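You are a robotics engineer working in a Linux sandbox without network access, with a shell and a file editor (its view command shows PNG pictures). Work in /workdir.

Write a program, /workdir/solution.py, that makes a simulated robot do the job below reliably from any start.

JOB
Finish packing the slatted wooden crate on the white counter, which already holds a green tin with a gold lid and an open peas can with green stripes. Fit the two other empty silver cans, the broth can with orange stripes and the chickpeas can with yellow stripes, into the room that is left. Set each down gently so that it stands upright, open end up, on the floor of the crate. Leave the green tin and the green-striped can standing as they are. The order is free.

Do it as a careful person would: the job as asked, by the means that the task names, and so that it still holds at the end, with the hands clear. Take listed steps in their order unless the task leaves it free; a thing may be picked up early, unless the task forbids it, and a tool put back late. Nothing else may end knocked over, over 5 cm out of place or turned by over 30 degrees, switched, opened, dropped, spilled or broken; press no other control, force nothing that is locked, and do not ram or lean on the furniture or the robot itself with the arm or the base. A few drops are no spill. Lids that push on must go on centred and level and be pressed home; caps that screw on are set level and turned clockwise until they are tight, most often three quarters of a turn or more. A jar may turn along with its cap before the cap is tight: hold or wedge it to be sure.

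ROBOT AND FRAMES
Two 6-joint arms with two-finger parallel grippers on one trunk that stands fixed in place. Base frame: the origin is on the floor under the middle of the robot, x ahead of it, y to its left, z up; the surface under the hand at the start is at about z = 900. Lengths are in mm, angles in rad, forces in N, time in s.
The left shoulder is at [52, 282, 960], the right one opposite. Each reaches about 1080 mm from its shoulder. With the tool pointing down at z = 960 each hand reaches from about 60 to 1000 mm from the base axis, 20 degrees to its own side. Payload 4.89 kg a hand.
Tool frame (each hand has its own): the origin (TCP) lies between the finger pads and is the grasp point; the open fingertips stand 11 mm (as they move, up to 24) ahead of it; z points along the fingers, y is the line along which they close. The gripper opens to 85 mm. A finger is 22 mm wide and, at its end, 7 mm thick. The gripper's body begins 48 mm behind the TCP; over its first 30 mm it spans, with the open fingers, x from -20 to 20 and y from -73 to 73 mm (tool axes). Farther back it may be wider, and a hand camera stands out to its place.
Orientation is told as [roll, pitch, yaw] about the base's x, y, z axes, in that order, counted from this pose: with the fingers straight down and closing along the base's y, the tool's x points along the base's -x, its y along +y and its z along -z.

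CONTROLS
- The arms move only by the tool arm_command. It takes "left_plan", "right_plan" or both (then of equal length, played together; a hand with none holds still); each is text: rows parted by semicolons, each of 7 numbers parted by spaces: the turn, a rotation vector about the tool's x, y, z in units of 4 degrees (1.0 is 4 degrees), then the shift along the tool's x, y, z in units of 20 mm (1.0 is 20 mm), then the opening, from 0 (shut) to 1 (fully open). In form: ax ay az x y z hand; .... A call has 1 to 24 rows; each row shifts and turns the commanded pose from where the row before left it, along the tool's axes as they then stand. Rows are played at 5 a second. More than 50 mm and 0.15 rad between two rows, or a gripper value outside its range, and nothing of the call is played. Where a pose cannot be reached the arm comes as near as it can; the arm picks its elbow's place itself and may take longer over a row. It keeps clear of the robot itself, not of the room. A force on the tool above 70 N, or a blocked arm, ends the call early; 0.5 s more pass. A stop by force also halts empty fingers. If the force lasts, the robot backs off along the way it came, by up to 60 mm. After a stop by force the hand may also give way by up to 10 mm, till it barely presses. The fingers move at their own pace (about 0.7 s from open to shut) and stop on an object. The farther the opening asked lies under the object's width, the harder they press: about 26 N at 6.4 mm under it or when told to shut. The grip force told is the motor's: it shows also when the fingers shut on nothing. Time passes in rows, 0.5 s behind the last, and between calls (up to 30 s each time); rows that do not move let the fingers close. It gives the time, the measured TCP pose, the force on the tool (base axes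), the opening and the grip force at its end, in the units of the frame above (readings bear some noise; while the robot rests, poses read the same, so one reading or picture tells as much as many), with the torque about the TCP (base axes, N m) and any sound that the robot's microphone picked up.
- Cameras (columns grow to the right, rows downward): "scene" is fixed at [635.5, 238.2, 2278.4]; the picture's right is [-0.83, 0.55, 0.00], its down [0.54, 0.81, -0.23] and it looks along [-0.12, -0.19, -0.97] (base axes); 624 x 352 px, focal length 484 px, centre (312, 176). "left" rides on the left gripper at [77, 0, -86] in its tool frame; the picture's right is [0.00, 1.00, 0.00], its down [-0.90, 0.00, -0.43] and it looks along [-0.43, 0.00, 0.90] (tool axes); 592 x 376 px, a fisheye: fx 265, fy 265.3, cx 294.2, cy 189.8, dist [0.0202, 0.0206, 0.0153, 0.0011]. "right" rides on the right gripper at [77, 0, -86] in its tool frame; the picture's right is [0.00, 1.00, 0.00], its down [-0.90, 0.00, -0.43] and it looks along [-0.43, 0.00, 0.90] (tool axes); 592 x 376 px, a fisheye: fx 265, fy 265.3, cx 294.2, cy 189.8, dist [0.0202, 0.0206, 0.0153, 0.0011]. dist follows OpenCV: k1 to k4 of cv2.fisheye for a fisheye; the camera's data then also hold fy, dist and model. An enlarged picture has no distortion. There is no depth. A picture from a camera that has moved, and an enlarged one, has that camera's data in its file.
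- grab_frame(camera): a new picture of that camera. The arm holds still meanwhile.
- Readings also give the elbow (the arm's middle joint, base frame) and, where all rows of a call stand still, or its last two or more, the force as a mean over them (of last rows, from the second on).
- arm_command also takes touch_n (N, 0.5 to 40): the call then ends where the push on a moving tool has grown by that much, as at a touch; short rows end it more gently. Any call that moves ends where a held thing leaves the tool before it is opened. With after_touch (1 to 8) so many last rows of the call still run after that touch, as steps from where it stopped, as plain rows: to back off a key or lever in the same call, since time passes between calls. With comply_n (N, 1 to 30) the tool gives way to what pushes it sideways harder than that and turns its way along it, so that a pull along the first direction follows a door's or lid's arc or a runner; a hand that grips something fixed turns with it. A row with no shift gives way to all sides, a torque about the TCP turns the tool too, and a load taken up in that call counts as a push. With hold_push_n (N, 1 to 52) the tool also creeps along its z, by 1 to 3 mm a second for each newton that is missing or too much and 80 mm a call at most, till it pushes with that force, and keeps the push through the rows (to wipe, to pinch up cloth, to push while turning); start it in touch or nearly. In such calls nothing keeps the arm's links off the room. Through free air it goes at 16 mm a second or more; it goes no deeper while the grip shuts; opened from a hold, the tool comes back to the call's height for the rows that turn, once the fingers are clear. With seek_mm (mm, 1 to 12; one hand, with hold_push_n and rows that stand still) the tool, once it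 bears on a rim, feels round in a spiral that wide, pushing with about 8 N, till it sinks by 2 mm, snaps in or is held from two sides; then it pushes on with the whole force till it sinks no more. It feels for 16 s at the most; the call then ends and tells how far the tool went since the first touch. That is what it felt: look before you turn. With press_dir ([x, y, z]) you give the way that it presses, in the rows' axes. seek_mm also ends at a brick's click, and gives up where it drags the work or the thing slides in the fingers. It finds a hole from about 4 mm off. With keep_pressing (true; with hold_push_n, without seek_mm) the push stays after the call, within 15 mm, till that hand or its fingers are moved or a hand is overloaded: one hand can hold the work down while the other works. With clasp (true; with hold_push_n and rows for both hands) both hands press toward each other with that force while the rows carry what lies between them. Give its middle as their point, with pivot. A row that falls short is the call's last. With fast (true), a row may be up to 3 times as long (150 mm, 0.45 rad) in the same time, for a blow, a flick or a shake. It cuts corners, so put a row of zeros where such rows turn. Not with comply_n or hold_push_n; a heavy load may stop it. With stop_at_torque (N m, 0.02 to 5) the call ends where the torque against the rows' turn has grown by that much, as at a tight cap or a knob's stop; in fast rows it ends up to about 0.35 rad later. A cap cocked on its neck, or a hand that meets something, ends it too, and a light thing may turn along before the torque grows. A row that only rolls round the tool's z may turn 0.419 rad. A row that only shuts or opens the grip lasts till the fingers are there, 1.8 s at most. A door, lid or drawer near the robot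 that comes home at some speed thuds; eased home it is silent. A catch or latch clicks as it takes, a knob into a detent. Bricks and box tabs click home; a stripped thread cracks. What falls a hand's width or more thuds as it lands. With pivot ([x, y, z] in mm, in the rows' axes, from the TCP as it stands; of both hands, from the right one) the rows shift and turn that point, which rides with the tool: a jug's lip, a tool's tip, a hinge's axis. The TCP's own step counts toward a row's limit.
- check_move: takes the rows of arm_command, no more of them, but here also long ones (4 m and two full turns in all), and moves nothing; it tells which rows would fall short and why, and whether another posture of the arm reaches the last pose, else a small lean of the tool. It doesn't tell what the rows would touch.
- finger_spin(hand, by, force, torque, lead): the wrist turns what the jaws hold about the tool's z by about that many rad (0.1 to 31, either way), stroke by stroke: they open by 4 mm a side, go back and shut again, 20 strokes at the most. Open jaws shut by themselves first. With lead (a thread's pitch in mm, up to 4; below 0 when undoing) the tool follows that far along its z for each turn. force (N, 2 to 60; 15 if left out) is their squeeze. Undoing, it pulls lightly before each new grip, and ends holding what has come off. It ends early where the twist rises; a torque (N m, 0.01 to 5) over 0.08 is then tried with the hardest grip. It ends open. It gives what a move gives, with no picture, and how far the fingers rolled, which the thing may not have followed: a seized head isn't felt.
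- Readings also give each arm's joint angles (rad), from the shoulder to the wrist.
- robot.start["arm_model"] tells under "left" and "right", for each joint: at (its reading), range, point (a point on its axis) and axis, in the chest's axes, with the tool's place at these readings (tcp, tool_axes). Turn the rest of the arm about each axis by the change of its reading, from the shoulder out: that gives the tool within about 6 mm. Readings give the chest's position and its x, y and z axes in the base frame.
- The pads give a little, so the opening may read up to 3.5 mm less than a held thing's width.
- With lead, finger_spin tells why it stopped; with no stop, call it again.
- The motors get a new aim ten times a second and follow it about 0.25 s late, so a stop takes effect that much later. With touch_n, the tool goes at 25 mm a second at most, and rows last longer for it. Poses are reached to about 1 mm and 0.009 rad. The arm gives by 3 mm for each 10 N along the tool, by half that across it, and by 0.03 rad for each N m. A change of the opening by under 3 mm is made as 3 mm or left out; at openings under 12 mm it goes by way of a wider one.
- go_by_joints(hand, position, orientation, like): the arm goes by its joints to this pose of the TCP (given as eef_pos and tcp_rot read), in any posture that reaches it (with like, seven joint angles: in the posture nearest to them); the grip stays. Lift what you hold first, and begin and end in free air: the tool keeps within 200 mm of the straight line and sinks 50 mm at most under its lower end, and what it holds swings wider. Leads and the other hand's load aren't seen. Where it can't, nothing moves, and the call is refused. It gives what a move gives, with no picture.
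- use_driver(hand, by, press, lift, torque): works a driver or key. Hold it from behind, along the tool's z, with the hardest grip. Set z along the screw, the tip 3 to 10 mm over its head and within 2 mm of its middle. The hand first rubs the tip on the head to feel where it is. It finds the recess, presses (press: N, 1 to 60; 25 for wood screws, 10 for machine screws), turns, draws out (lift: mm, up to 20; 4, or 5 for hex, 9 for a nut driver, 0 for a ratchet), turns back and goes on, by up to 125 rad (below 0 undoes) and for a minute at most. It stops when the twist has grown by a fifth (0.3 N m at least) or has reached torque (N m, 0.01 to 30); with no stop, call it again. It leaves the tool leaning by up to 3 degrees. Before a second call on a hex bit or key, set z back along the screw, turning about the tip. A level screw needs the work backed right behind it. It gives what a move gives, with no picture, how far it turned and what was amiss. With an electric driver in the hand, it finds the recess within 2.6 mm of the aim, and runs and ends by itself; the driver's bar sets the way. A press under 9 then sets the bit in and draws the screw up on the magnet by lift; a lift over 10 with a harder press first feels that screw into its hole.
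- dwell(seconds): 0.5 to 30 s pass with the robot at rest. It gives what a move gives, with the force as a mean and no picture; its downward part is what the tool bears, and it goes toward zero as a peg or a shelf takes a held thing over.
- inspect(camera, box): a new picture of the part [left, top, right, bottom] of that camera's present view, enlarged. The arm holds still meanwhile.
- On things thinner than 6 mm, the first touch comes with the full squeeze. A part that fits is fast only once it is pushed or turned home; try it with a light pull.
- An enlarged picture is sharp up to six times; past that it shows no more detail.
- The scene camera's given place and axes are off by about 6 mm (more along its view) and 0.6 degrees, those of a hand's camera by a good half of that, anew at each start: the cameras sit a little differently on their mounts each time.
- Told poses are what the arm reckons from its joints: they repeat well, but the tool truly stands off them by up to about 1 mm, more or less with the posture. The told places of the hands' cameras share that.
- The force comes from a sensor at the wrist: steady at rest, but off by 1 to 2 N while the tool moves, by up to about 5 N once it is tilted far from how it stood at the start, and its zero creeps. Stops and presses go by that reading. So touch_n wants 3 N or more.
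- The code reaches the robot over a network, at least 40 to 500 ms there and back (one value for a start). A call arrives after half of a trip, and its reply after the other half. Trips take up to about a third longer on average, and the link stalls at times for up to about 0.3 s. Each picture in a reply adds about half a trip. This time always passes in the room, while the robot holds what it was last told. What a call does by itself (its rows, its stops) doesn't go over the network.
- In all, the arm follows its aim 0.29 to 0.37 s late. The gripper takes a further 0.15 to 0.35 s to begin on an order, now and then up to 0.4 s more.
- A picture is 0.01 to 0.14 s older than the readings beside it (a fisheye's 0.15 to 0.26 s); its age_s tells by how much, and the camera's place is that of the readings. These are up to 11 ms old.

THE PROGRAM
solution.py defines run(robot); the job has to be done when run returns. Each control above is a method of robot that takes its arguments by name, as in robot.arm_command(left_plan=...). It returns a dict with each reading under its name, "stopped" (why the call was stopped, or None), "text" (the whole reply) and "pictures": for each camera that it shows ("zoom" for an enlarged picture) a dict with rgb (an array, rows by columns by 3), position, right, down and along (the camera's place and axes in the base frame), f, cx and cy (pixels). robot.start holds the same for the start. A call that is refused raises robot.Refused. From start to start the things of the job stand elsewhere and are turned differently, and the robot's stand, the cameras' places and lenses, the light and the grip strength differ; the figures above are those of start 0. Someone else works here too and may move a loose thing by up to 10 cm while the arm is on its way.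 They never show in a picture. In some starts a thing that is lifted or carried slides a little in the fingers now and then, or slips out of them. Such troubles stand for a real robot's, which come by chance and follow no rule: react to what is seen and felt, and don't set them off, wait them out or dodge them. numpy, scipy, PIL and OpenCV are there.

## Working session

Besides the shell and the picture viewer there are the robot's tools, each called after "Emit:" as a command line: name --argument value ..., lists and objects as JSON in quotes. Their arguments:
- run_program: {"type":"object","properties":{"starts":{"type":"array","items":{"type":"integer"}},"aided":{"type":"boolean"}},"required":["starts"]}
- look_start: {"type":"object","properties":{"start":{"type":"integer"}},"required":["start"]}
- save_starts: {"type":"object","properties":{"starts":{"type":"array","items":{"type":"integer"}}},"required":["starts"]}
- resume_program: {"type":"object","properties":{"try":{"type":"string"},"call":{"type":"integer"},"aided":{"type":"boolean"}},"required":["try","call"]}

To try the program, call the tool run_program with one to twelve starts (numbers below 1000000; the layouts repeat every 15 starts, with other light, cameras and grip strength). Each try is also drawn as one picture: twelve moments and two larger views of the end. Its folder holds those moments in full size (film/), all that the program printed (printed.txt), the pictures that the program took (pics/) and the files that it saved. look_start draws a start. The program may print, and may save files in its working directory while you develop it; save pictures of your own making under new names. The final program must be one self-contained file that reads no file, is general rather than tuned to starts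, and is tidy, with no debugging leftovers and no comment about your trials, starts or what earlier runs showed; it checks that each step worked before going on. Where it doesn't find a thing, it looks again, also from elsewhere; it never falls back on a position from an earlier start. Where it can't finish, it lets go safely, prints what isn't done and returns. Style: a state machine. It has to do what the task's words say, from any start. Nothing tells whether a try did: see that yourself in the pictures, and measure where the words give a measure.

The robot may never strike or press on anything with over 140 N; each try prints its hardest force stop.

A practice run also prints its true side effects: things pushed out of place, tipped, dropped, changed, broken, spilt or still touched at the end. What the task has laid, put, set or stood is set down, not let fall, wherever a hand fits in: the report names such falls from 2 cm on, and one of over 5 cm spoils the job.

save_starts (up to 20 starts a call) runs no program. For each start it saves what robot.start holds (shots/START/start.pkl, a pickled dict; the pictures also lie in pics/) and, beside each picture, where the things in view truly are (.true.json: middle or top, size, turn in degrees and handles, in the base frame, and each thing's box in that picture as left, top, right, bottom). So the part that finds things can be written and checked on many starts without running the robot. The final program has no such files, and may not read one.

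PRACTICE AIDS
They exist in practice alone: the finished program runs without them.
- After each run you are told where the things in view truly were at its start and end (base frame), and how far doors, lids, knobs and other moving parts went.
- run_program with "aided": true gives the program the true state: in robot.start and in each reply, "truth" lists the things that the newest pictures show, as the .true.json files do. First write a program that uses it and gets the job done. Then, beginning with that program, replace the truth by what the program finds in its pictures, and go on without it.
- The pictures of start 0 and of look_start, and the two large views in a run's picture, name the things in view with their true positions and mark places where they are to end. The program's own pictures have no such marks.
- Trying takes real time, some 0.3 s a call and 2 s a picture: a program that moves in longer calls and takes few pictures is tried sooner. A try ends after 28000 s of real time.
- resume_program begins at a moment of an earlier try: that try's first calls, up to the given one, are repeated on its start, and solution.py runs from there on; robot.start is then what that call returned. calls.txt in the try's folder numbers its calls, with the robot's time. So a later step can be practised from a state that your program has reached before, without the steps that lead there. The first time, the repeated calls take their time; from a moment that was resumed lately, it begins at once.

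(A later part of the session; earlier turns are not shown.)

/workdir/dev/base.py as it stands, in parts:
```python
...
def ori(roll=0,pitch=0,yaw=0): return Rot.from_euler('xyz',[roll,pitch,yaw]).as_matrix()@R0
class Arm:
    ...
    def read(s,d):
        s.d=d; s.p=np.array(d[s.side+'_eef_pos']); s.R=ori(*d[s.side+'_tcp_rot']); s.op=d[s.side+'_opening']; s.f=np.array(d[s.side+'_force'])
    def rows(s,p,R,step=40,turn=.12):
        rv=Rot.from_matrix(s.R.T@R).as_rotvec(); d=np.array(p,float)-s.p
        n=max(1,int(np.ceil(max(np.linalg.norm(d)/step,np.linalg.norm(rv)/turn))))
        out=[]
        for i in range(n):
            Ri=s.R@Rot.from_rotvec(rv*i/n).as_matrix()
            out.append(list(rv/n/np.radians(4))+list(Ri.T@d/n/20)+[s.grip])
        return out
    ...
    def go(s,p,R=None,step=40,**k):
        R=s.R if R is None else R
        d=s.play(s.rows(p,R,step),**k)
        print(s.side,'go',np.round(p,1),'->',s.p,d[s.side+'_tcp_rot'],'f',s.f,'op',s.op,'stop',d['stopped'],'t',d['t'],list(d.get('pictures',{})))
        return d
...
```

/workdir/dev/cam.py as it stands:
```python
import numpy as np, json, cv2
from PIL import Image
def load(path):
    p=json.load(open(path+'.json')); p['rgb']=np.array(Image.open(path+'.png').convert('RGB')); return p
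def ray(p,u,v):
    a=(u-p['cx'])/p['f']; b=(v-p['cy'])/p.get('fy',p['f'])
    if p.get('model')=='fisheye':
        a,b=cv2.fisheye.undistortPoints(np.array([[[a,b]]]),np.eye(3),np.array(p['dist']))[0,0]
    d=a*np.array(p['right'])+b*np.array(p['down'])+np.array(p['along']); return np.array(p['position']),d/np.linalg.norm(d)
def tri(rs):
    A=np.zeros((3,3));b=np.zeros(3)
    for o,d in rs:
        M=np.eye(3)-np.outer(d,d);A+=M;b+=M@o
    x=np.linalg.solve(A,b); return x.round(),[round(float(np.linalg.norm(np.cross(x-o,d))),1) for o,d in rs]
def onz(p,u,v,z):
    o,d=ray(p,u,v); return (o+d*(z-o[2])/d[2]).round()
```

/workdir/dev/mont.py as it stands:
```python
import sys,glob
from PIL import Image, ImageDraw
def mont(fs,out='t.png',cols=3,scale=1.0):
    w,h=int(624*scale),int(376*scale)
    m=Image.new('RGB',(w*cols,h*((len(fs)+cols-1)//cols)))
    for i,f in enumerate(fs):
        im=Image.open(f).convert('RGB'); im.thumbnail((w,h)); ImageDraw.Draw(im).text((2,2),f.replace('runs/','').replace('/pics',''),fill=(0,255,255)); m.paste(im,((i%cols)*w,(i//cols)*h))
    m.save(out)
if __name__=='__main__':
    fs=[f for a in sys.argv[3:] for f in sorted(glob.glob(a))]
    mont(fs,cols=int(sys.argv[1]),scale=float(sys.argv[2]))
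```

Emit:
run_program --starts '[15,17,23,24,26,27,28,30,32,38,39,43]' --aided true

```text
start 15: the program ran to its end; ended at 56 s after 28 calls; force stops 0; side effects: none; picture: runs/005_start15/film.png
truly, at the start (base frame, mm): empty can middle [668.0, -305.0, 955.0], turned -47.0 degrees; crate top [660.0, 41.0, 912.0], turned -90.0 degrees; empty can middle [546.0, 343.0, 955.0], turned 47.0 degrees; empty can middle [610.0, 161.0, 967.0], turned -90.0 degrees; tea tin middle [705.0, 156.0, 969.0], turned -90.0 degrees; tin lid middle [705.0, 156.0, 1024.0], turned -90.0 degrees; slatted crate middle [660.0, 41.0, 970.0], turned -90.0 degrees; tea drawer middle [673.0, 315.0, 754.0], slid to 0.0 (shut 0.0, open 400.0); dosing cup middle [800.0, 545.0, 939.0], turned -90.0 degrees; grinder switch middle [870.0, 484.0, 954.0], turned to -28.0 degrees (shut -28.0, open 28.0); cutlery top drawer middle [674.0, -185.0, 754.0], slid to 0.0 (shut 0.0, open 400.0); coffee grinder middle [830.0, 545.0, 988.0], turned -90.0 degrees
truly, at the end (base frame, mm): empty can middle [660.0, -64.0, 967.0], turned -48.0 degrees; crate top [660.0, 41.0, 912.0], turned -90.0 degrees; empty can middle [660.0, 48.0, 967.0], turned 48.0 degrees; empty can middle [610.0, 161.0, 967.0], turned -90.0 degrees; tea tin middle [705.0, 156.0, 969.0], turned -90.0 degrees; tin lid middle [705.0, 156.0, 1024.0], turned -90.0 degrees; slatted crate middle [660.0, 41.0, 970.0], turned -90.0 degrees
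truly, parts that move: tea drawer slides from 0 (shut) to 400 (open) mm: 0 at the start, 0 to 0 on the way, 0 at the end; grinder switch turns from -28 (shut) to 28 (open) degrees: -28 at the start, -28 to -28 on the way, -28 at the end; cutlery top drawer slides from 0 (shut) to 400 (open) mm: 0 at the start, 0 to 0 on the way, 0 at the end
left set at 994.5 72.4
right set at 994.7 72.4

start 17: the program ran to its end; ended at 56 s after 28 calls; force stops 0; side effects: none; picture: runs/005_start17/film.png
truly, at the start (base frame, mm): empty can middle [634.0, -310.0, 955.0], turned -40.0 degrees; crate top [596.0, -50.0, 912.0], turned -90.0 degrees; empty can middle [638.0, 298.0, 955.0], turned 105.0 degrees; empty can middle [546.0, 70.0, 967.0], turned -90.0 degrees; tea tin middle [641.0, 65.0, 969.0], turned -90.0 degrees; tin lid middle [641.0, 65.0, 1024.0], turned -90.0 degrees; slatted crate middle [596.0, -50.0, 970.0], turned -90.0 degrees; cutlery top drawer middle [674.0, -235.0, 754.0], slid to 0.0 (shut 0.0, open 400.0); tea drawer middle [673.0, 265.0, 754.0], slid to 0.0 (shut 0.0, open 400.0)
truly, at the end (base frame, mm): empty can middle [596.0, -155.0, 967.0], turned -41.0 degrees; crate top [596.0, -50.0, 912.0], turned -90.0 degrees; empty can middle [596.0, -42.0, 967.0], turned 105.0 degrees; empty can middle [546.0, 70.0, 967.0], turned -90.0 degrees; tea tin middle [641.0, 65.0, 969.0], turned -90.0 degrees; tin lid middle [641.0, 65.0, 1024.0], turned -90.0 degrees; slatted crate middle [596.0, -50.0, 970.0], turned -90.0 degrees
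truly, parts that move: cutlery top drawer slides from 0 (shut) to 400 (open) mm: 0 at the start, 0 to 0 on the way, 0 at the end; tea drawer slides from 0 (shut) to 400 (open) mm: 0 at the start, 0 to 0 on the way, 0 at the end; grinder switch turns from -28 (shut) to 28 (open) degrees: -28 at the start, -28 to -28 on the way, -28 at the end
left set at 994.1 74.0
right set at 994.2 73.6

start 23: the program ran to its end; ended at 53 s after 28 calls; force stops 0; side effects: none; picture: runs/005_start23/film.png
truly, at the start (base frame, mm): empty can middle [639.0, -197.0, 955.0], turned -103.0 degrees; crate top [628.0, 50.0, 912.0], turned -90.0 degrees; empty can middle [566.0, 349.0, 955.0], turned -12.0 degrees; empty can middle [578.0, 170.0, 967.0], turned -90.0 degrees; tea tin middle [673.0, 165.0, 969.0], turned -90.0 degrees; tin lid middle [673.0, 165.0, 1024.0], turned -90.0 degrees; slatted crate middle [628.0, 50.0, 970.0], turned -90.0 degrees; tea drawer middle [723.0, 365.0, 754.0], slid to 0.0 (shut 0.0, open 400.0)
truly, at the end (base frame, mm): empty can middle [628.0, -55.0, 967.0], turned -103.0 degrees; crate top [628.0, 50.0, 912.0], turned -90.0 degrees; empty can middle [628.0, 57.0, 967.0], turned -13.0 degrees; empty can middle [578.0, 170.0, 967.0], turned -90.0 degrees; tea tin middle [673.0, 165.0, 969.0], turned -90.0 degrees; tin lid middle [673.0, 165.0, 1024.0], turned -90.0 degrees; slatted crate middle [628.0, 50.0, 970.0], turned -90.0 degrees
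truly, parts that move: tea drawer slides from 0 (shut) to 400 (open) mm: 0 at the start, 0 to 0 on the way, 0 at the end; grinder switch turns from -28 (shut) to 28 (open) degrees: -28 at the start, -28 to -28 on the way, -28 at the end; cutlery top drawer slides from 0 (shut) to 400 (open) mm: 0 at the start, 0 to 0 on the way, 0 at the end
left set at 994.1 72.3
right set at 994.1 73.6

start 24: the program ran to its end; ended at 57 s after 28 calls; force stops 0; side effects: none; picture: runs/005_start24/film.png
truly, at the start (base frame, mm): empty can middle [654.0, -336.0, 955.0], turned 41.0 degrees; crate top [660.0, 8.0, 912.0], turned -90.0 degrees; empty can middle [491.0, 161.0, 955.0], turned -102.0 degrees; empty can middle [610.0, 128.0, 967.0], turned -90.0 degrees; tea tin middle [705.0, 123.0, 969.0], turned -90.0 degrees; tin lid middle [705.0, 123.0, 1024.0], turned -90.0 degrees; slatted crate middle [660.0, 8.0, 970.0], turned -90.0 degrees
truly, at the end (base frame, mm): empty can middle [660.0, -98.0, 967.0], turned 41.0 degrees; crate top [660.0, 8.0, 912.0], turned -90.0 degrees; empty can middle [661.0, 16.0, 967.0], turned 167.0 degrees; empty can middle [610.0, 128.0, 967.0], turned -90.0 degrees; tea tin middle [705.0, 123.0, 969.0], turned -90.0 degrees; tin lid middle [705.0, 123.0, 1024.0], turned -90.0 degrees
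truly, parts that move: tea drawer slides from 0 (shut) to 400 (open) mm: 0 at the start, 0 to 0 on the way, 0 at the end; cutlery top drawer slides from 0 (shut) to 400 (open) mm: 0 at the start, 0 to 0 on the way, 0 at the end
left set at 995.6 72.1
right set at 994.0 73.4

start 26: the program ran to its end; ended at 54 s after 28 calls; force stops 0; side effects: none; picture: runs/005_start26/film.png
truly, at the start (base frame, mm): empty can middle [728.0, -221.0, 955.0], turned -17.0 degrees; crate top [660.0, 47.0, 912.0], turned -90.0 degrees; empty can middle [598.0, 315.0, 955.0], turned -90.0 degrees; empty can middle [610.0, 167.0, 967.0], turned -90.0 degrees; tea tin middle [705.0, 162.0, 969.0], turned -90.0 degrees; tin lid middle [705.0, 162.0, 1024.0], turned -90.0 degrees; slatted crate middle [660.0, 47.0, 970.0], turned -90.0 degrees
truly, at the end (base frame, mm): empty can middle [660.0, -58.0, 967.0], turned -18.0 degrees; crate top [660.0, 47.0, 912.0], turned -90.0 degrees; empty can middle [660.0, 53.0, 967.0], turned -90.0 degrees; empty can middle [610.0, 167.0, 967.0], turned -90.0 degrees; tea tin middle [705.0, 162.0, 969.0], turned -90.0 degrees; tin lid middle [705.0, 162.0, 1024.0], turned -90.0 degrees; slatted crate middle [660.0, 47.0, 970.0], turned -90.0 degrees
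truly, parts that move: tea drawer slides from 0 (shut) to 400 (open) mm: 0 at the start, 0 to 0 on the way, 0 at the end; grinder switch turns from -28 (shut) to 28 (open) degrees: -28 at the start, -28 to -28 on the way, -28 at the end; cutlery top drawer slides from 0 (shut) to 400 (open) mm: 0 at the start, 0 to 0 on the way, 0 at the end; left cafe curtain slides from 0 (shut) to 300 (open) mm: 0 at the start, 0 to 0 on the way, 0 at the end
left set at 998.4 70.5
right set at 994.7 70.5

start 27: the program ran to its end; ended at 62 s after 28 calls; force stops 0; side effects: none; picture: runs/005_start27/film.png
truly, at the start (base frame, mm): empty can middle [648.0, -286.0, 955.0], turned 47.0 degrees; crate top [616.0, 50.0, 912.0], turned -90.0 degrees; empty can middle [516.0, 372.0, 955.0], turned -179.0 degrees; empty can middle [566.0, 170.0, 967.0], turned -90.0 degrees; tea tin middle [661.0, 165.0, 969.0], turned -90.0 degrees; tin lid middle [661.0, 165.0, 1024.0], turned -90.0 degrees; slatted crate middle [616.0, 50.0, 970.0], turned -90.0 degrees; cutlery top drawer middle [674.0, -135.0, 754.0], slid to 0.0 (shut 0.0, open 400.0)
truly, at the end (base frame, mm): empty can middle [616.0, -55.0, 967.0], turned 47.0 degrees; crate top [616.0, 50.0, 912.0], turned -90.0 degrees; empty can middle [617.0, 58.0, 967.0], turned -179.0 degrees; empty can middle [566.0, 170.0, 967.0], turned -90.0 degrees; tea tin middle [661.0, 165.0, 969.0], turned -90.0 degrees; tin lid middle [661.0, 165.0, 1024.0], turned -90.0 degrees; slatted crate middle [616.0, 50.0, 970.0], turned -90.0 degrees
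truly, parts that move: cutlery top drawer slides from 0 (shut) to 400 (open) mm: 0 at the start, 0 to 0 on the way, 0 at the end; tea drawer slides from 0 (shut) to 400 (open) mm: 0 at the start, 0 to 0 on the way, 0 at the end; grinder switch turns from -28 (shut) to 28 (open) degrees: -28 at the start, -28 to -28 on the way, -28 at the end
left set at 994.9 73.9
right set at 995.0 72.4

start 28: the program ran to its end; ended at 48 s after 26 calls; force stops 0; side effects: none; picture: runs/005_start28/film.png
truly, at the start (base frame, mm): empty can middle [504.0, -165.0, 955.0], turned -168.0 degrees; crate top [610.0, 81.0, 912.0], turned -90.0 degrees; empty can middle [722.0, 358.0, 955.0], turned 126.0 degrees; empty can middle [560.0, 201.0, 967.0], turned -90.0 degrees; tea tin middle [655.0, 196.0, 969.0], turned -90.0 degrees; tin lid middle [655.0, 196.0, 1024.0], turned -90.0 degrees; slatted crate middle [610.0, 81.0, 970.0], turned -90.0 degrees; cutlery top drawer middle [624.0, -185.0, 754.0], slid to 0.0 (shut 0.0, open 400.0); tea drawer middle [623.0, 315.0, 754.0], slid to 0.0 (shut 0.0, open 400.0); dosing cup middle [750.0, 545.0, 939.0], turned -90.0 degrees
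truly, at the end (base frame, mm): empty can middle [611.0, -24.0, 967.0], turned -167.0 degrees; crate top [610.0, 81.0, 912.0], turned -90.0 degrees; empty can middle [743.0, 326.0, 955.0], turned 123.0 degrees; empty can middle [560.0, 201.0, 967.0], turned -90.0 degrees; tea tin middle [655.0, 196.0, 969.0], turned -90.0 degrees; tin lid middle [655.0, 196.0, 1024.0], turned -90.0 degrees; slatted crate middle [610.0, 81.0, 970.0], turned -90.0 degrees
truly, parts that move: cutlery top drawer slides from 0 (shut) to 400 (open) mm: 0 at the start, 0 to 0 on the way, 0 at the end; tea drawer slides from 0 (shut) to 400 (open) mm: 0 at the start, 0 to 0 on the way, 0 at the end; grinder switch turns from -28 (shut) to 28 (open) degrees: -28 at the start, -28 to -28 on the way, -28 at the end
left touch on way down [ 707.3  351.7 1020.8]
left lift stopped in row 5 (left hand): the arm was blocked (hand on something outside); the commanded pose is now the measured one [ 699.9  353.5 1055.3] 5.2 so far: 49 N
stops so far: 2
stopped in row 5 (left hand): the arm was blocked (hand on something outside); the commanded pose is now the measured one
LOST
[([504.0, -165.0, 955.0], 0), ([732.0, 356.0, 990.0], 2), ([560.0, 201.0, 967.0], 0)]
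right set at 993.2 72.0

start 30: the program ran to its end; ended at 59 s after 28 calls; force stops 0; side effects: none; picture: runs/005_start30/film.png
truly, at the start (base frame, mm): empty can middle [668.0, -305.0, 955.0], turned -47.0 degrees; crate top [660.0, 41.0, 912.0], turned -90.0 degrees; empty can middle [546.0, 343.0, 955.0], turned 47.0 degrees; empty can middle [610.0, 161.0, 967.0], turned -90.0 degrees; tea tin middle [705.0, 156.0, 969.0], turned -90.0 degrees; tin lid middle [705.0, 156.0, 1024.0], turned -90.0 degrees; slatted crate middle [660.0, 41.0, 970.0], turned -90.0 degrees
truly, at the end (base frame, mm): empty can middle [661.0, -66.0, 967.0], turned -53.0 degrees; crate top [660.0, 41.0, 912.0], turned -90.0 degrees; empty can middle [660.0, 48.0, 967.0], turned 54.0 degrees; empty can middle [610.0, 161.0, 967.0], turned -90.0 degrees; tea tin middle [705.0, 156.0, 969.0], turned -90.0 degrees; tin lid middle [705.0, 156.0, 1024.0], turned -90.0 degrees; slatted crate middle [660.0, 41.0, 970.0], turned -90.0 degrees
truly, parts that move: tea drawer slides from 0 (shut) to 400 (open) mm: 0 at the start, 0 to 0 on the way, 0 at the end; grinder switch turns from -28 (shut) to 28 (open) degrees: -28 at the start, -28 to -28 on the way, -28 at the end; cutlery top drawer slides from 0 (shut) to 400 (open) mm: 0 at the start, 0 to 0 on the way, 0 at the end
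left set at 993.0 70.3
right set at 995.3 70.7

start 32: the program ran to its end; ended at 54 s after 28 calls; force stops 0; side effects: none; picture: runs/005_start32/film.png
truly, at the start (base frame, mm): empty can middle [634.0, -310.0, 955.0], turned -40.0 degrees; crate top [596.0, -50.0, 912.0], turned -90.0 degrees; empty can middle [638.0, 298.0, 955.0], turned 105.0 degrees; empty can middle [546.0, 70.0, 967.0], turned -90.0 degrees; tea tin middle [641.0, 65.0, 969.0], turned -90.0 degrees; tin lid middle [641.0, 65.0, 1024.0], turned -90.0 degrees; slatted crate middle [596.0, -50.0, 970.0], turned -90.0 degrees; tea drawer middle [673.0, 265.0, 754.0], slid to 0.0 (shut 0.0, open 400.0)
truly, at the end (base frame, mm): empty can middle [597.0, -155.0, 967.0], turned -43.0 degrees; crate top [596.0, -50.0, 912.0], turned -90.0 degrees; empty can middle [596.0, -44.0, 967.0], turned 101.0 degrees; empty can middle [546.0, 70.0, 967.0], turned -90.0 degrees; tea tin middle [641.0, 65.0, 969.0], turned -90.0 degrees; tin lid middle [641.0, 65.0, 1024.0], turned -90.0 degrees; slatted crate middle [596.0, -50.0, 970.0], turned -90.0 degrees
truly, parts that move: tea drawer slides from 0 (shut) to 400 (open) mm: 0 at the start, 0 to 0 on the way, 0 at the end; grinder switch turns from -28 (shut) to 28 (open) degrees: -28 at the start, -28 to -28 on the way, -28 at the end; cutlery top drawer slides from 0 (shut) to 400 (open) mm: 0 at the start, 0 to 0 on the way, 0 at the end
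left set at 993.5 73.3
right set at 995.2 73.6

start 38: the program ran to its end; ended at 54 s after 28 calls; force stops 0; side effects: none; picture: runs/005_start38/film.png
truly, at the start (base frame, mm): empty can middle [639.0, -197.0, 955.0], turned -103.0 degrees; crate top [628.0, 50.0, 912.0], turned -90.0 degrees; empty can middle [566.0, 349.0, 955.0], turned -12.0 degrees; empty can middle [578.0, 170.0, 967.0], turned -90.0 degrees; tea tin middle [673.0, 165.0, 969.0], turned -90.0 degrees; tin lid middle [673.0, 165.0, 1024.0], turned -90.0 degrees; slatted crate middle [628.0, 50.0, 970.0], turned -90.0 degrees; tea drawer middle [723.0, 365.0, 754.0], slid to 0.0 (shut 0.0, open 400.0)
truly, at the end (base frame, mm): empty can middle [627.0, -54.0, 967.0], turned -104.0 degrees; crate top [628.0, 50.0, 912.0], turned -90.0 degrees; empty can middle [627.0, 57.0, 967.0], turned -12.0 degrees; empty can middle [578.0, 170.0, 967.0], turned -90.0 degrees; tea tin middle [673.0, 165.0, 969.0], turned -90.0 degrees; tin lid middle [673.0, 165.0, 1024.0], turned -90.0 degrees; slatted crate middle [628.0, 50.0, 970.0], turned -90.0 degrees
truly, parts that move: tea drawer slides from 0 (shut) to 400 (open) mm: 0 at the start, 0 to 0 on the way, 0 at the end; grinder switch turns from -28 (shut) to 28 (open) degrees: -28 at the start, -28 to -28 on the way, -28 at the end; cutlery top drawer slides from 0 (shut) to 400 (open) mm: 0 at the start, 0 to 0 on the way, 0 at the end
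left set at 995.0 72.5
right set at 993.5 73.5

start 39: the program ran to its end; ended at 55 s after 28 calls; force stops 0; side effects: none; picture: runs/005_start39/film.png
truly, at the start (base frame, mm): empty can middle [654.0, -336.0, 955.0], turned 41.0 degrees; crate top [660.0, 8.0, 912.0], turned -90.0 degrees; empty can middle [491.0, 161.0, 955.0], turned -102.0 degrees; empty can middle [610.0, 128.0, 967.0], turned -90.0 degrees; tea tin middle [705.0, 123.0, 969.0], turned -90.0 degrees; tin lid middle [705.0, 123.0, 1024.0], turned -90.0 degrees; slatted crate middle [660.0, 8.0, 970.0], turned -90.0 degrees
truly, at the end (base frame, mm): empty can middle [660.0, -98.0, 967.0], turned 49.0 degrees; crate top [660.0, 8.0, 912.0], turned -90.0 degrees; empty can middle [660.0, 17.0, 967.0], turned 167.0 degrees; empty can middle [610.0, 128.0, 967.0], turned -90.0 degrees; tea tin middle [705.0, 123.0, 969.0], turned -90.0 degrees; tin lid middle [705.0, 123.0, 1024.0], turned -90.0 degrees
truly, parts that move: tea drawer slides from 0 (shut) to 400 (open) mm: 0 at the start, 0 to 0 on the way, 0 at the end; cutlery top drawer slides from 0 (shut) to 400 (open) mm: 0 at the start, 0 to 0 on the way, 0 at the end
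left set at 994.2 72.1
right set at 993.5 72.4

start 43: the program ran to its end; ended at 53 s after 26 calls; force stops 0; side effects: can was dropped, not set down; picture: runs/005_start43/film.png
truly, at the start (base frame, mm): empty can middle [504.0, -165.0, 955.0], turned -168.0 degrees; crate top [610.0, 81.0, 912.0], turned -90.0 degrees; empty can middle [722.0, 358.0, 955.0], turned 126.0 degrees; empty can middle [560.0, 201.0, 967.0], turned -90.0 degrees; tea tin middle [655.0, 196.0, 969.0], turned -90.0 degrees; tin lid middle [655.0, 196.0, 1024.0], turned -90.0 degrees; slatted crate middle [610.0, 81.0, 970.0], turned -90.0 degrees
truly, at the end (base frame, mm): empty can middle [611.0, -25.0, 967.0], turned -168.0 degrees; crate top [610.0, 81.0, 912.0], turned -90.0 degrees; empty can middle [710.0, 454.0, 936.0], turned -126.0 degrees; empty can middle [560.0, 201.0, 967.0], turned -90.0 degrees; tea tin middle [655.0, 196.0, 969.0], turned -90.0 degrees; tin lid middle [655.0, 196.0, 1024.0], turned -90.0 degrees; slatted crate middle [610.0, 81.0, 970.0], turned -90.0 degrees
truly, parts that move: tea drawer slides from 0 (shut) to 400 (open) mm: 0 at the start, 0 to 0 on the way, 0 at the end; grinder switch turns from -28 (shut) to 28 (open) degrees: -28 at the start, -28 to -28 on the way, -28 at the end; cutlery top drawer slides from 0 (shut) to 400 (open) mm: 0 at the start, 0 to 0 on the way, 0 at the end
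left touch on way down [ 705.7  350.8 1020.4]
left lift stopped in row 5 (left hand): the arm was blocked; the commanded pose is now the measured one [ 709.   352.8 1065. ] 5.3 , 1.0, -0.0001], [-0.0005, 0.0001, 1.0]]
stops so far: 2
stopped in row 5 (left hand): the arm was blocked; the commanded pose is now the measured one
LOST
[([504.0, -165.0, 955.0], 0), ([742.0, 356.0, 1000.0], 1), ([560.0, 201.0, 967.0], 0)]
right set at 993.7 72.5
```

```bash
cd /workdir; head -7 runs/005_start28/log.txt | cut -c1-260; echo; head -4 runs/005_start43/log.txt | cut -c1-260; python3 -c "
import sys; sys.path.insert(0,'dev')
from cam import *
p=load('shots/13/pics/000_left'); print(onz(p,300,57,900),onz(p,150,66,900))
"; python3 dev/mont.py 2 1.2 'runs/005_start43/film/*0[1-4]*'; ls runs/005_start43/film
```

```text
left go [ 722.  358. 1075.] -> [ 682.2  342.5 1079.2] [-0.002, 0.004, -1.347] f [ 0.1 -0.6  0.3] op 85.2 stop stopped in row 14 (left hand): the arm was blocked; the commanded pose is now the measured one t 4.1 []
left go [722. 358. 982.] -> [ 707.3  351.7 1020.8] [0.005, 0.0, -1.487] f [-0.4 -0.6  2.4] op 85.2 stop stopped in row 8 (left hand): the force on the tool changed by as much as was asked; the commanded pose now lies on the row's line, as far along as the tool
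left hand 0.0 5.2 26.7 [0.2 0.  0.6]
left go [ 722.  358. 1145.] -> [ 699.9  353.5 1055.3] [-0.014, -0.004, -1.522] f [ 0.2 -0.1  0.2] op 5.2 stop stopped in row 5 (left hand): the arm was blocked (hand on something outside); the commanded pose is now the measured one t 12.6 []
[{'name': 'empty can', 'centre': [504.0, -165.0, 955.0], 'size': [74.0, 74.0, 110.0], 'yaw': -168.0, 'tilt': 0, 'foot_top_z': [900.0, 1010.0]}, {'name': 'empty can', 'centre': [732.0, 356.0, 991.0], 'size': [74.0, 74.0, 110.0], 'yaw': 122.0, 'tilt': 2, 'foot_t
left hand 1.0 85.2 0.1 [ 0.4 -0.2  0.5]
left go [ 699.9  353.5 1150. ] -> [ 696.1  353.3 1086.3] [-0.026, -0.005, -1.541] f [-0.1 -0.3 -0.3] op 85.2 stop stopped in row 3 (left hand): the arm was blocked (hand on something outside); the commanded pose is now the measured one t 18.3 []

left go [ 722.  358. 1075.] -> [ 669.6  336.  1099.5] [-0.005, -0.002, -1.274] f [0.1 0.5 0.1] op 85.1 stop stopped in row 14 (left hand): the arm was blocked (hand on something outside); the commanded pose is now the measured one t 4.1 []
left go [722. 358. 982.] -> [ 705.7  350.8 1020.4] [0.005, -0.003, -1.482] f [ 0.  -0.1  2.5] op 85.6 stop stopped in row 11 (left hand): the force on the tool changed by as much as was asked; the commanded pose now lies on the row's line, as far along as the 
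left hand 0.0 5.3 30.4 [ 0.6 -0.2  0.3]
left go [ 722.  358. 1145.] -> [ 709.   352.8 1065. ] [-0.003, 0.0, -1.515] f [ 0.3  0.  -0.3] op 5.3 stop stopped in row 5 (left hand): the arm was blocked; the commanded pose is now the measured one t 13.3 []
[412. 250. 900.] [409.  49. 900.]
00_0s.png
01_9s.png
02_16s.png
03_16s.png
04_17s.png
05_24s.png
06_32s.png
07_37s.png
08_43s.png
09_43s.png
10_49s.png
11_53s.png
```

View /workdir/runs/005_start43/film.png

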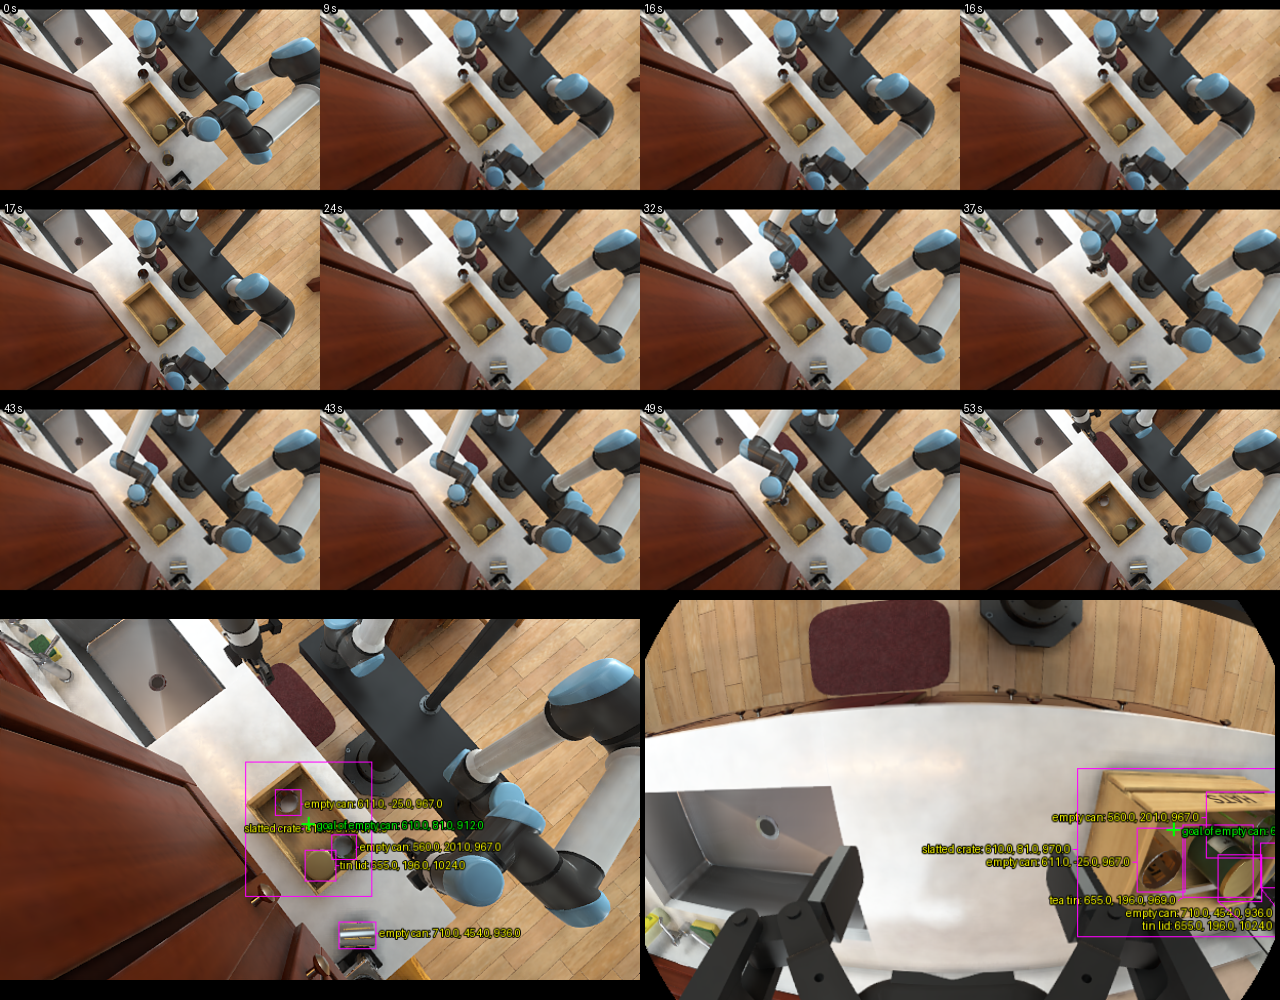

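```bash
cd /workdir
cat >> dev/cam.py <<'EOF'
def project(p,P):
    d=np.asarray(P,float)-np.array(p['position']); a,b,c=d@np.array(p['right']),d@np.array(p['down']),d@np.array(p['along'])
    r=np.hypot(a,b)+1e-9
    if p.get('model')=='fisheye':
        t=np.arctan2(r,c);k=p['dist'];s=t*(1+k[0]*t**2+k[1]*t**4+k[2]*t**6+k[3]*t**8)/r
    else: s=1/c
    return p['cx']+p['f']*a*s,p['cy']+p.get('fy',p['f'])*b*s
def ortho(p,z,x0,x1,y0,y1,res):
    X,Y=np.meshgrid(np.arange(x0,x1,res),np.arange(y0,y1,res),indexing='ij')
    u,v=project(p,np.stack([X,Y,np.full_like(X,z)],-1))
    return cv2.remap(p['rgb'],u.astype('f4'),v.astype('f4'),cv2.INTER_CUBIC)
def grid(im,x0,y0,res,step):
    im=im.copy()
    for x in range(int(np.ceil(x0/step)*step),int(x0+im.shape[0]*res),step):
        r=int((x-x0)/res); im[r,::3]=(0,255,255); cv2.putText(im,str(x),(0,r-2),0,.4,(0,0,255))
    for y in range(int(np.ceil(y0/step)*step),int(y0+im.shape[1]*res),step):
        c=int((y-y0)/res); im[::3,c]=(0,255,255); cv2.putText(im,str(y),(c+2,12),0,.4,(0,0,255))
    return im
EOF
python3 -c "
import sys,pickle,glob; sys.path.insert(0,'dev')
from cam import *
a=grid(ortho(load('shots/5/pics/000_scene'),900,350.,1250,-1000,800,2.5),350,-1000,2.5,100)
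b=grid(ortho(load('shots/5/pics/000_left'),900,350.,1250,0,900,2.5),350,0,2.5,100)
f=sorted(glob.glob('runs/005_start15/snap*placed*'))[1]; s=pickle.load(open(f,'rb'))
c=ortho(s['pic'],1040,660-135.,660+135,41-200,41+205,.5)
f=sorted(glob.glob('runs/005_start15/snap*placed*'))[0]; s=pickle.load(open(f,'rb'))
d=ortho(s['pic'],1040,660-135.,660+135,41+70,41+205,.5)
c=grid(c,-135,-200,.5,50); d=grid(d,-135,70,.5,50)
Image.fromarray(np.vstack([np.hstack([a,b]),np.hstack([c,d])])).save('t.png')
"
```

```text
(no output)
```

View /workdir/t.png

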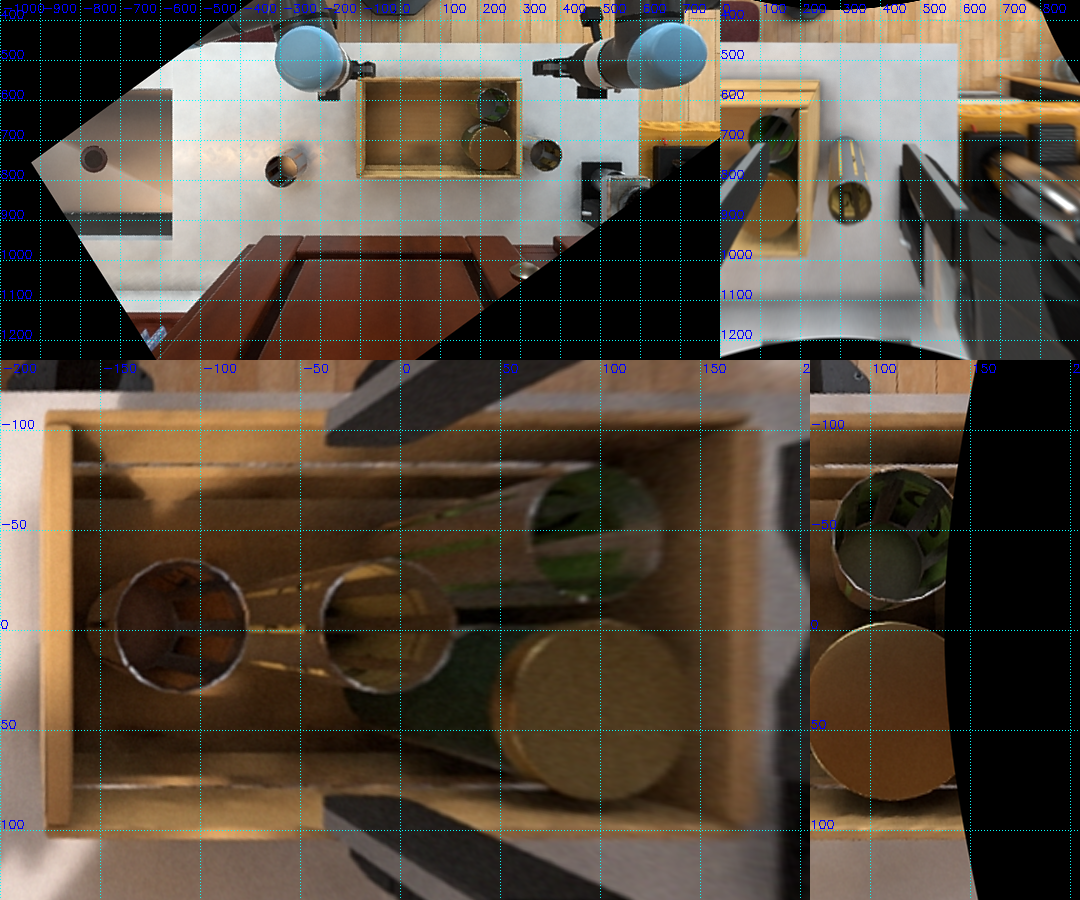

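```bash
cd /workdir
cat dev/base.py | sed 's/print(s.side/(s.side/' > solution.py; cat >> solution.py <<'EOF'
def run(robot):
    L=Arm(robot,'left'); R=Arm(robot,'right'); views=[]; truth=list(robot.start['truth'])
    def both(a,b):
        ra=L.rows(a[:3],ori(0,a[3],0)); rb=R.rows(b[:3],ori(0,b[3],0)); n=max(len(ra),len(rb))
        ra+=[[0]*6+[1]]*(n-len(ra)); rb+=[[0]*6+[1]]*(n-len(rb))
        f=lambda rows:';'.join(' '.join('%.4f'%v for v in r) for r in rows)
        d=robot.arm_command(left_plan=f(ra),right_plan=f(rb)); L.read(d); R.read(d)
        if d['stopped']: print(d['stopped'])
        for c in('left','right'):
            d=robot.grab_frame(camera=c); views.append((c,d['pictures'][c])); truth.extend(d['truth'])
    both((560,120,1300,-.15),(560,-380,1300,-.25))
    both((560,380,1300,-.25),(560,-120,1300,-.15))
    both((420,470,1300,-.2),(420,-470,1300,-.2))
    d=robot.grab_frame(camera='scene'); truth.extend(d['truth'])
    pickle.dump(dict(views=views,truth=truth,scene=d['pictures']['scene'],start=robot.start['pictures']),open('survey.pkl','wb'))
EOF
```

```text
(no output)
```

Emit:
run_program --starts '[1,3,4,6,7,10,14,20,24,27,28,38]' --aided true

```text
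start 1: the program ran to its end; ended at 10 s after 10 calls; force stops 0; side effects: none; picture: runs/006_start1/film.png
truly, at the start (base frame, mm): empty can middle [615.0, -365.0, 955.0], turned -103.0 degrees; crate top [660.0, 11.0, 912.0], turned -90.0 degrees; empty can middle [771.0, 262.0, 955.0], turned -144.0 degrees; empty can middle [610.0, 131.0, 967.0], turned -90.0 degrees; tea tin middle [705.0, 126.0, 969.0], turned -90.0 degrees; tin lid middle [705.0, 126.0, 1024.0], turned -90.0 degrees; slatted crate middle [660.0, 11.0, 970.0], turned -90.0 degrees
truly, at the end (base frame, mm): empty can middle [615.0, -365.0, 955.0], turned -103.0 degrees; crate top [660.0, 11.0, 912.0], turned -90.0 degrees; empty can middle [771.0, 262.0, 955.0], turned -144.0 degrees; empty can middle [610.0, 131.0, 967.0], turned -90.0 degrees; tea tin middle [705.0, 126.0, 969.0], turned -90.0 degrees

start 3: the program ran to its end; ended at 11 s after 10 calls; force stops 0; side effects: none; picture: runs/006_start3/film.png
truly, at the start (base frame, mm): empty can middle [596.0, -136.0, 955.0], turned -158.0 degrees; crate top [710.0, 154.0, 912.0], turned -90.0 degrees; empty can middle [894.0, 357.0, 955.0], turned 19.0 degrees; empty can middle [660.0, 274.0, 967.0], turned -90.0 degrees; tea tin middle [755.0, 269.0, 969.0], turned -90.0 degrees; tin lid middle [755.0, 269.0, 1024.0], turned -90.0 degrees; slatted crate middle [710.0, 154.0, 970.0], turned -90.0 degrees; dosing cup middle [850.0, 545.0, 939.0], turned -90.0 degrees; coffee grinder middle [880.0, 545.0, 988.0], turned -90.0 degrees; grinder switch middle [920.0, 484.0, 954.0], turned to -28.0 degrees (shut -28.0, open 28.0); tea drawer middle [723.0, 315.0,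 754.0], slid to 0.0 (shut 0.0, open 400.0)
truly, at the end (base frame, mm): empty can middle [596.0, -136.0, 955.0], turned -158.0 degrees; crate top [710.0, 154.0, 912.0], turned -90.0 degrees; empty can middle [894.0, 357.0, 955.0], turned 19.0 degrees; empty can middle [660.0, 274.0, 967.0], turned -90.0 degrees; tea tin middle [755.0, 269.0, 969.0], turned -90.0 degrees
truly, parts that move: grinder switch turns from -28 (shut) to 28 (open) degrees: -28 at the start, -28 to -28 on the way, -28 at the end; tea drawer slides from 0 (shut) to 400 (open) mm: 0 at the start, 0 to 0 on the way, 0 at the end

start 4: the program ran to its end; ended at 11 s after 10 calls; force stops 0; side effects: none; picture: runs/006_start4/film.png
truly, at the start (base frame, mm): empty can middle [635.0, -170.0, 955.0], turned -57.0 degrees; crate top [859.0, 50.0, 912.0], turned -90.0 degrees; empty can middle [609.0, 289.0, 955.0], turned 169.0 degrees; empty can middle [809.0, 170.0, 967.0], turned -90.0 degrees; tea tin middle [904.0, 165.0, 969.0], turned -90.0 degrees
truly, at the end (base frame, mm): empty can middle [635.0, -170.0, 955.0], turned -57.0 degrees; crate top [859.0, 50.0, 912.0], turned -90.0 degrees; empty can middle [609.0, 289.0, 955.0], turned 169.0 degrees; empty can middle [809.0, 170.0, 967.0], turned -90.0 degrees; tea tin middle [904.0, 165.0, 969.0], turned -90.0 degrees

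start 6: the program ran to its end; ended at 10 s after 10 calls; force stops 0; side effects: none; picture: runs/006_start6/film.png
truly, at the start (base frame, mm): empty can middle [812.0, -132.0, 955.0], turned 118.0 degrees; crate top [710.0, 119.0, 912.0], turned -90.0 degrees; empty can middle [620.0, 377.0, 955.0], turned 46.0 degrees; empty can middle [660.0, 239.0, 967.0], turned -90.0 degrees; tea tin middle [755.0, 234.0, 969.0], turned -90.0 degrees; tin lid middle [755.0, 234.0, 1024.0], turned -90.0 degrees; slatted crate middle [710.0, 119.0, 970.0], turned -90.0 degrees
truly, at the end (base frame, mm): empty can middle [812.0, -132.0, 955.0], turned 118.0 degrees; crate top [710.0, 119.0, 912.0], turned -90.0 degrees; empty can middle [620.0, 377.0, 955.0], turned 46.0 degrees; empty can middle [660.0, 239.0, 967.0], turned -90.0 degrees; tea tin middle [755.0, 234.0, 969.0], turned -90.0 degrees

start 7: the program ran to its end; ended at 13 s after 10 calls; force stops 0; side effects: none; picture: runs/006_start7/film.png
truly, at the start (base frame, mm): empty can middle [631.0, -444.0, 955.0], turned -46.0 degrees; crate top [710.0, -195.0, 912.0], turned -90.0 degrees; empty can middle [697.0, 127.0, 955.0], turned -10.0 degrees; empty can middle [660.0, -75.0, 967.0], turned -90.0 degrees; tea tin middle [755.0, -80.0, 969.0], turned -90.0 degrees; tin lid middle [755.0, -80.0, 1024.0], turned -90.0 degrees; slatted crate middle [710.0, -195.0, 970.0], turned -90.0 degrees
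truly, at the end (base frame, mm): empty can middle [631.0, -444.0, 955.0], turned -46.0 degrees; crate top [710.0, -195.0, 912.0], turned -90.0 degrees; empty can middle [697.0, 127.0, 955.0], turned -10.0 degrees; empty can middle [660.0, -75.0, 967.0], turned -90.0 degrees; tea tin middle [755.0, -80.0, 969.0], turned -90.0 degrees

start 10: the program ran to its end; ended at 11 s after 10 calls; force stops 0; side effects: none; picture: runs/006_start10/film.png
truly, at the start (base frame, mm): empty can middle [706.0, -335.0, 955.0], turned -106.0 degrees; crate top [819.0, -50.0, 912.0], turned -90.0 degrees; empty can middle [731.0, 205.0, 955.0], turned -53.0 degrees; empty can middle [769.0, 70.0, 967.0], turned -90.0 degrees; tea tin middle [864.0, 65.0, 969.0], turned -90.0 degrees; tin lid middle [864.0, 65.0, 1024.0], turned -90.0 degrees; slatted crate middle [819.0, -50.0, 970.0], turned -90.0 degrees
truly, at the end (base frame, mm): empty can middle [706.0, -335.0, 955.0], turned -106.0 degrees; crate top [819.0, -50.0, 912.0], turned -90.0 degrees; empty can middle [731.0, 205.0, 955.0], turned -53.0 degrees; empty can middle [769.0, 70.0, 967.0], turned -90.0 degrees; tea tin middle [864.0, 65.0, 969.0], turned -90.0 degrees

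start 14: the program ran to its end; ended at 9 s after 10 calls; force stops 0; side effects: none; picture: runs/006_start14/film.png
truly, at the start (base frame, mm): empty can middle [698.0, -249.0, 955.0], turned 145.0 degrees; crate top [876.0, 0.0, 912.0], turned -90.0 degrees; empty can middle [757.0, 278.0, 955.0], turned -103.0 degrees; empty can middle [826.0, 120.0, 967.0], turned -90.0 degrees; tea tin middle [921.0, 115.0, 969.0], turned -90.0 degrees; tin lid middle [921.0, 115.0, 1024.0], turned -90.0 degrees; slatted crate middle [876.0, 0.0, 970.0], turned -90.0 degrees
truly, at the end (base frame, mm): empty can middle [698.0, -249.0, 955.0], turned 145.0 degrees; crate top [876.0, 0.0, 912.0], turned -90.0 degrees; empty can middle [757.0, 278.0, 955.0], turned -103.0 degrees; empty can middle [826.0, 120.0, 967.0], turned -90.0 degrees; tea tin middle [921.0, 115.0, 969.0], turned -90.0 degrees

start 20: the program ran to its end; ended at 10 s after 10 calls; force stops 0; side effects: none; picture: runs/006_start20/film.png
truly, at the start (base frame, mm): empty can middle [760.0, -275.0, 955.0], turned -2.0 degrees; crate top [660.0, 73.0, 912.0], turned -90.0 degrees; empty can middle [723.0, 315.0, 955.0], turned 160.0 degrees; empty can middle [610.0, 193.0, 967.0], turned -90.0 degrees; tea tin middle [705.0, 188.0, 969.0], turned -90.0 degrees; tin lid middle [705.0, 188.0, 1024.0], turned -90.0 degrees; slatted crate middle [660.0, 73.0, 970.0], turned -90.0 degrees; dosing cup middle [800.0, 495.0, 939.0], turned -90.0 degrees; grinder switch middle [870.0, 434.0, 954.0], turned to -28.0 degrees (shut -28.0, open 28.0); coffee grinder middle [830.0, 495.0, 988.0], turned -90.0 degrees; tea drawer middle [673.0, 265.0, 754.0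], slid to 0.0 (shut 0.0, open 400.0)
truly, at the end (base frame, mm): empty can middle [760.0, -275.0, 955.0], turned -2.0 degrees; crate top [660.0, 73.0, 912.0], turned -90.0 degrees; empty can middle [723.0, 315.0, 955.0], turned 160.0 degrees; empty can middle [610.0, 193.0, 967.0], turned -90.0 degrees; tea tin middle [705.0, 188.0, 969.0], turned -90.0 degrees
truly, parts that move: grinder switch turns from -28 (shut) to 28 (open) degrees: -28 at the start, -28 to -28 on the way, -28 at the end; tea drawer slides from 0 (shut) to 400 (open) mm: 0 at the start, 0 to 0 on the way, 0 at the end

start 24: the program ran to its end; ended at 9 s after 10 calls; force stops 0; side effects: none; picture: runs/006_start24/film.png
truly, at the start (base frame, mm): empty can middle [654.0, -336.0, 955.0], turned 41.0 degrees; crate top [660.0, 8.0, 912.0], turned -90.0 degrees; empty can middle [491.0, 161.0, 955.0], turned -102.0 degrees; empty can middle [610.0, 128.0, 967.0], turned -90.0 degrees; tea tin middle [705.0, 123.0, 969.0], turned -90.0 degrees; tin lid middle [705.0, 123.0, 1024.0], turned -90.0 degrees; slatted crate middle [660.0, 8.0, 970.0], turned -90.0 degrees
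truly, at the end (base frame, mm): empty can middle [654.0, -336.0, 955.0], turned 41.0 degrees; crate top [660.0, 8.0, 912.0], turned -90.0 degrees; empty can middle [491.0, 161.0, 955.0], turned -102.0 degrees; empty can middle [610.0, 128.0, 967.0], turned -90.0 degrees; tea tin middle [705.0, 123.0, 969.0], turned -90.0 degrees

start 27: the program ran to its end; ended at 12 s after 10 calls; force stops 0; side effects: none; picture: runs/006_start27/film.png
truly, at the start (base frame, mm): empty can middle [648.0, -286.0, 955.0], turned 47.0 degrees; crate top [616.0, 50.0, 912.0], turned -90.0 degrees; empty can middle [516.0, 372.0, 955.0], turned -179.0 degrees; empty can middle [566.0, 170.0, 967.0], turned -90.0 degrees; tea tin middle [661.0, 165.0, 969.0], turned -90.0 degrees; tin lid middle [661.0, 165.0, 1024.0], turned -90.0 degrees; slatted crate middle [616.0, 50.0, 970.0], turned -90.0 degrees; cutlery top drawer middle [674.0, -135.0, 754.0], slid to 0.0 (shut 0.0, open 400.0)
truly, at the end (base frame, mm): empty can middle [648.0, -286.0, 955.0], turned 47.0 degrees; crate top [616.0, 50.0, 912.0], turned -90.0 degrees; empty can middle [516.0, 372.0, 955.0], turned -179.0 degrees; empty can middle [566.0, 170.0, 967.0], turned -90.0 degrees; tea tin middle [661.0, 165.0, 969.0], turned -90.0 degrees
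truly, parts that move: cutlery top drawer slides from 0 (shut) to 400 (open) mm: 0 at the start, 0 to 0 on the way, 0 at the end

start 28: the program ran to its end; ended at 8 s after 10 calls; force stops 0; side effects: none; picture: runs/006_start28/film.png
truly, at the start (base frame, mm): empty can middle [504.0, -165.0, 955.0], turned -168.0 degrees; crate top [610.0, 81.0, 912.0], turned -90.0 degrees; empty can middle [722.0, 358.0, 955.0], turned 126.0 degrees; empty can middle [560.0, 201.0, 967.0], turned -90.0 degrees; tea tin middle [655.0, 196.0, 969.0], turned -90.0 degrees; tin lid middle [655.0, 196.0, 1024.0], turned -90.0 degrees; slatted crate middle [610.0, 81.0, 970.0], turned -90.0 degrees; cutlery top drawer middle [624.0, -185.0, 754.0], slid to 0.0 (shut 0.0, open 400.0); tea drawer middle [623.0, 315.0, 754.0], slid to 0.0 (shut 0.0, open 400.0); dosing cup middle [750.0, 545.0, 939.0], turned -90.0 degrees
truly, at the end (base frame, mm): empty can middle [504.0, -165.0, 955.0], turned -168.0 degrees; crate top [610.0, 81.0, 912.0], turned -90.0 degrees; empty can middle [722.0, 358.0, 955.0], turned 126.0 degrees; empty can middle [560.0, 201.0, 967.0], turned -90.0 degrees; tea tin middle [655.0, 196.0, 969.0], turned -90.0 degrees
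truly, parts that move: cutlery top drawer slides from 0 (shut) to 400 (open) mm: 0 at the start, 0 to 0 on the way, 0 at the end; tea drawer slides from 0 (shut) to 400 (open) mm: 0 at the start, 0 to 0 on the way, 0 at the end; left cafe curtain slides from 0 (shut) to 300 (open) mm: 0 at the start, 0 to 0 on the way, 0 at the end; grinder switch turns from -28 (shut) to 28 (open) degrees: -28 at the start, -28 to -28 on the way, -28 at the end

start 38: the program ran to its end; ended at 8 s after 10 calls; force stops 0; side effects: none; picture: runs/006_start38/film.png
truly, at the start (base frame, mm): empty can middle [639.0, -197.0, 955.0], turned -103.0 degrees; crate top [628.0, 50.0, 912.0], turned -90.0 degrees; empty can middle [566.0, 349.0, 955.0], turned -12.0 degrees; empty can middle [578.0, 170.0, 967.0], turned -90.0 degrees; tea tin middle [673.0, 165.0, 969.0], turned -90.0 degrees; tin lid middle [673.0, 165.0, 1024.0], turned -90.0 degrees; slatted crate middle [628.0, 50.0, 970.0], turned -90.0 degrees; tea drawer middle [723.0, 365.0, 754.0], slid to 0.0 (shut 0.0, open 400.0)
truly, at the end (base frame, mm): empty can middle [639.0, -197.0, 955.0], turned -103.0 degrees; crate top [628.0, 50.0, 912.0], turned -90.0 degrees; empty can middle [566.0, 349.0, 955.0], turned -12.0 degrees; empty can middle [578.0, 170.0, 967.0], turned -90.0 degrees; tea tin middle [673.0, 165.0, 969.0], turned -90.0 degrees
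truly, parts that move: tea drawer slides from 0 (shut) to 400 (open) mm: 0 at the start, 0 to 0 on the way, 0 at the end
```

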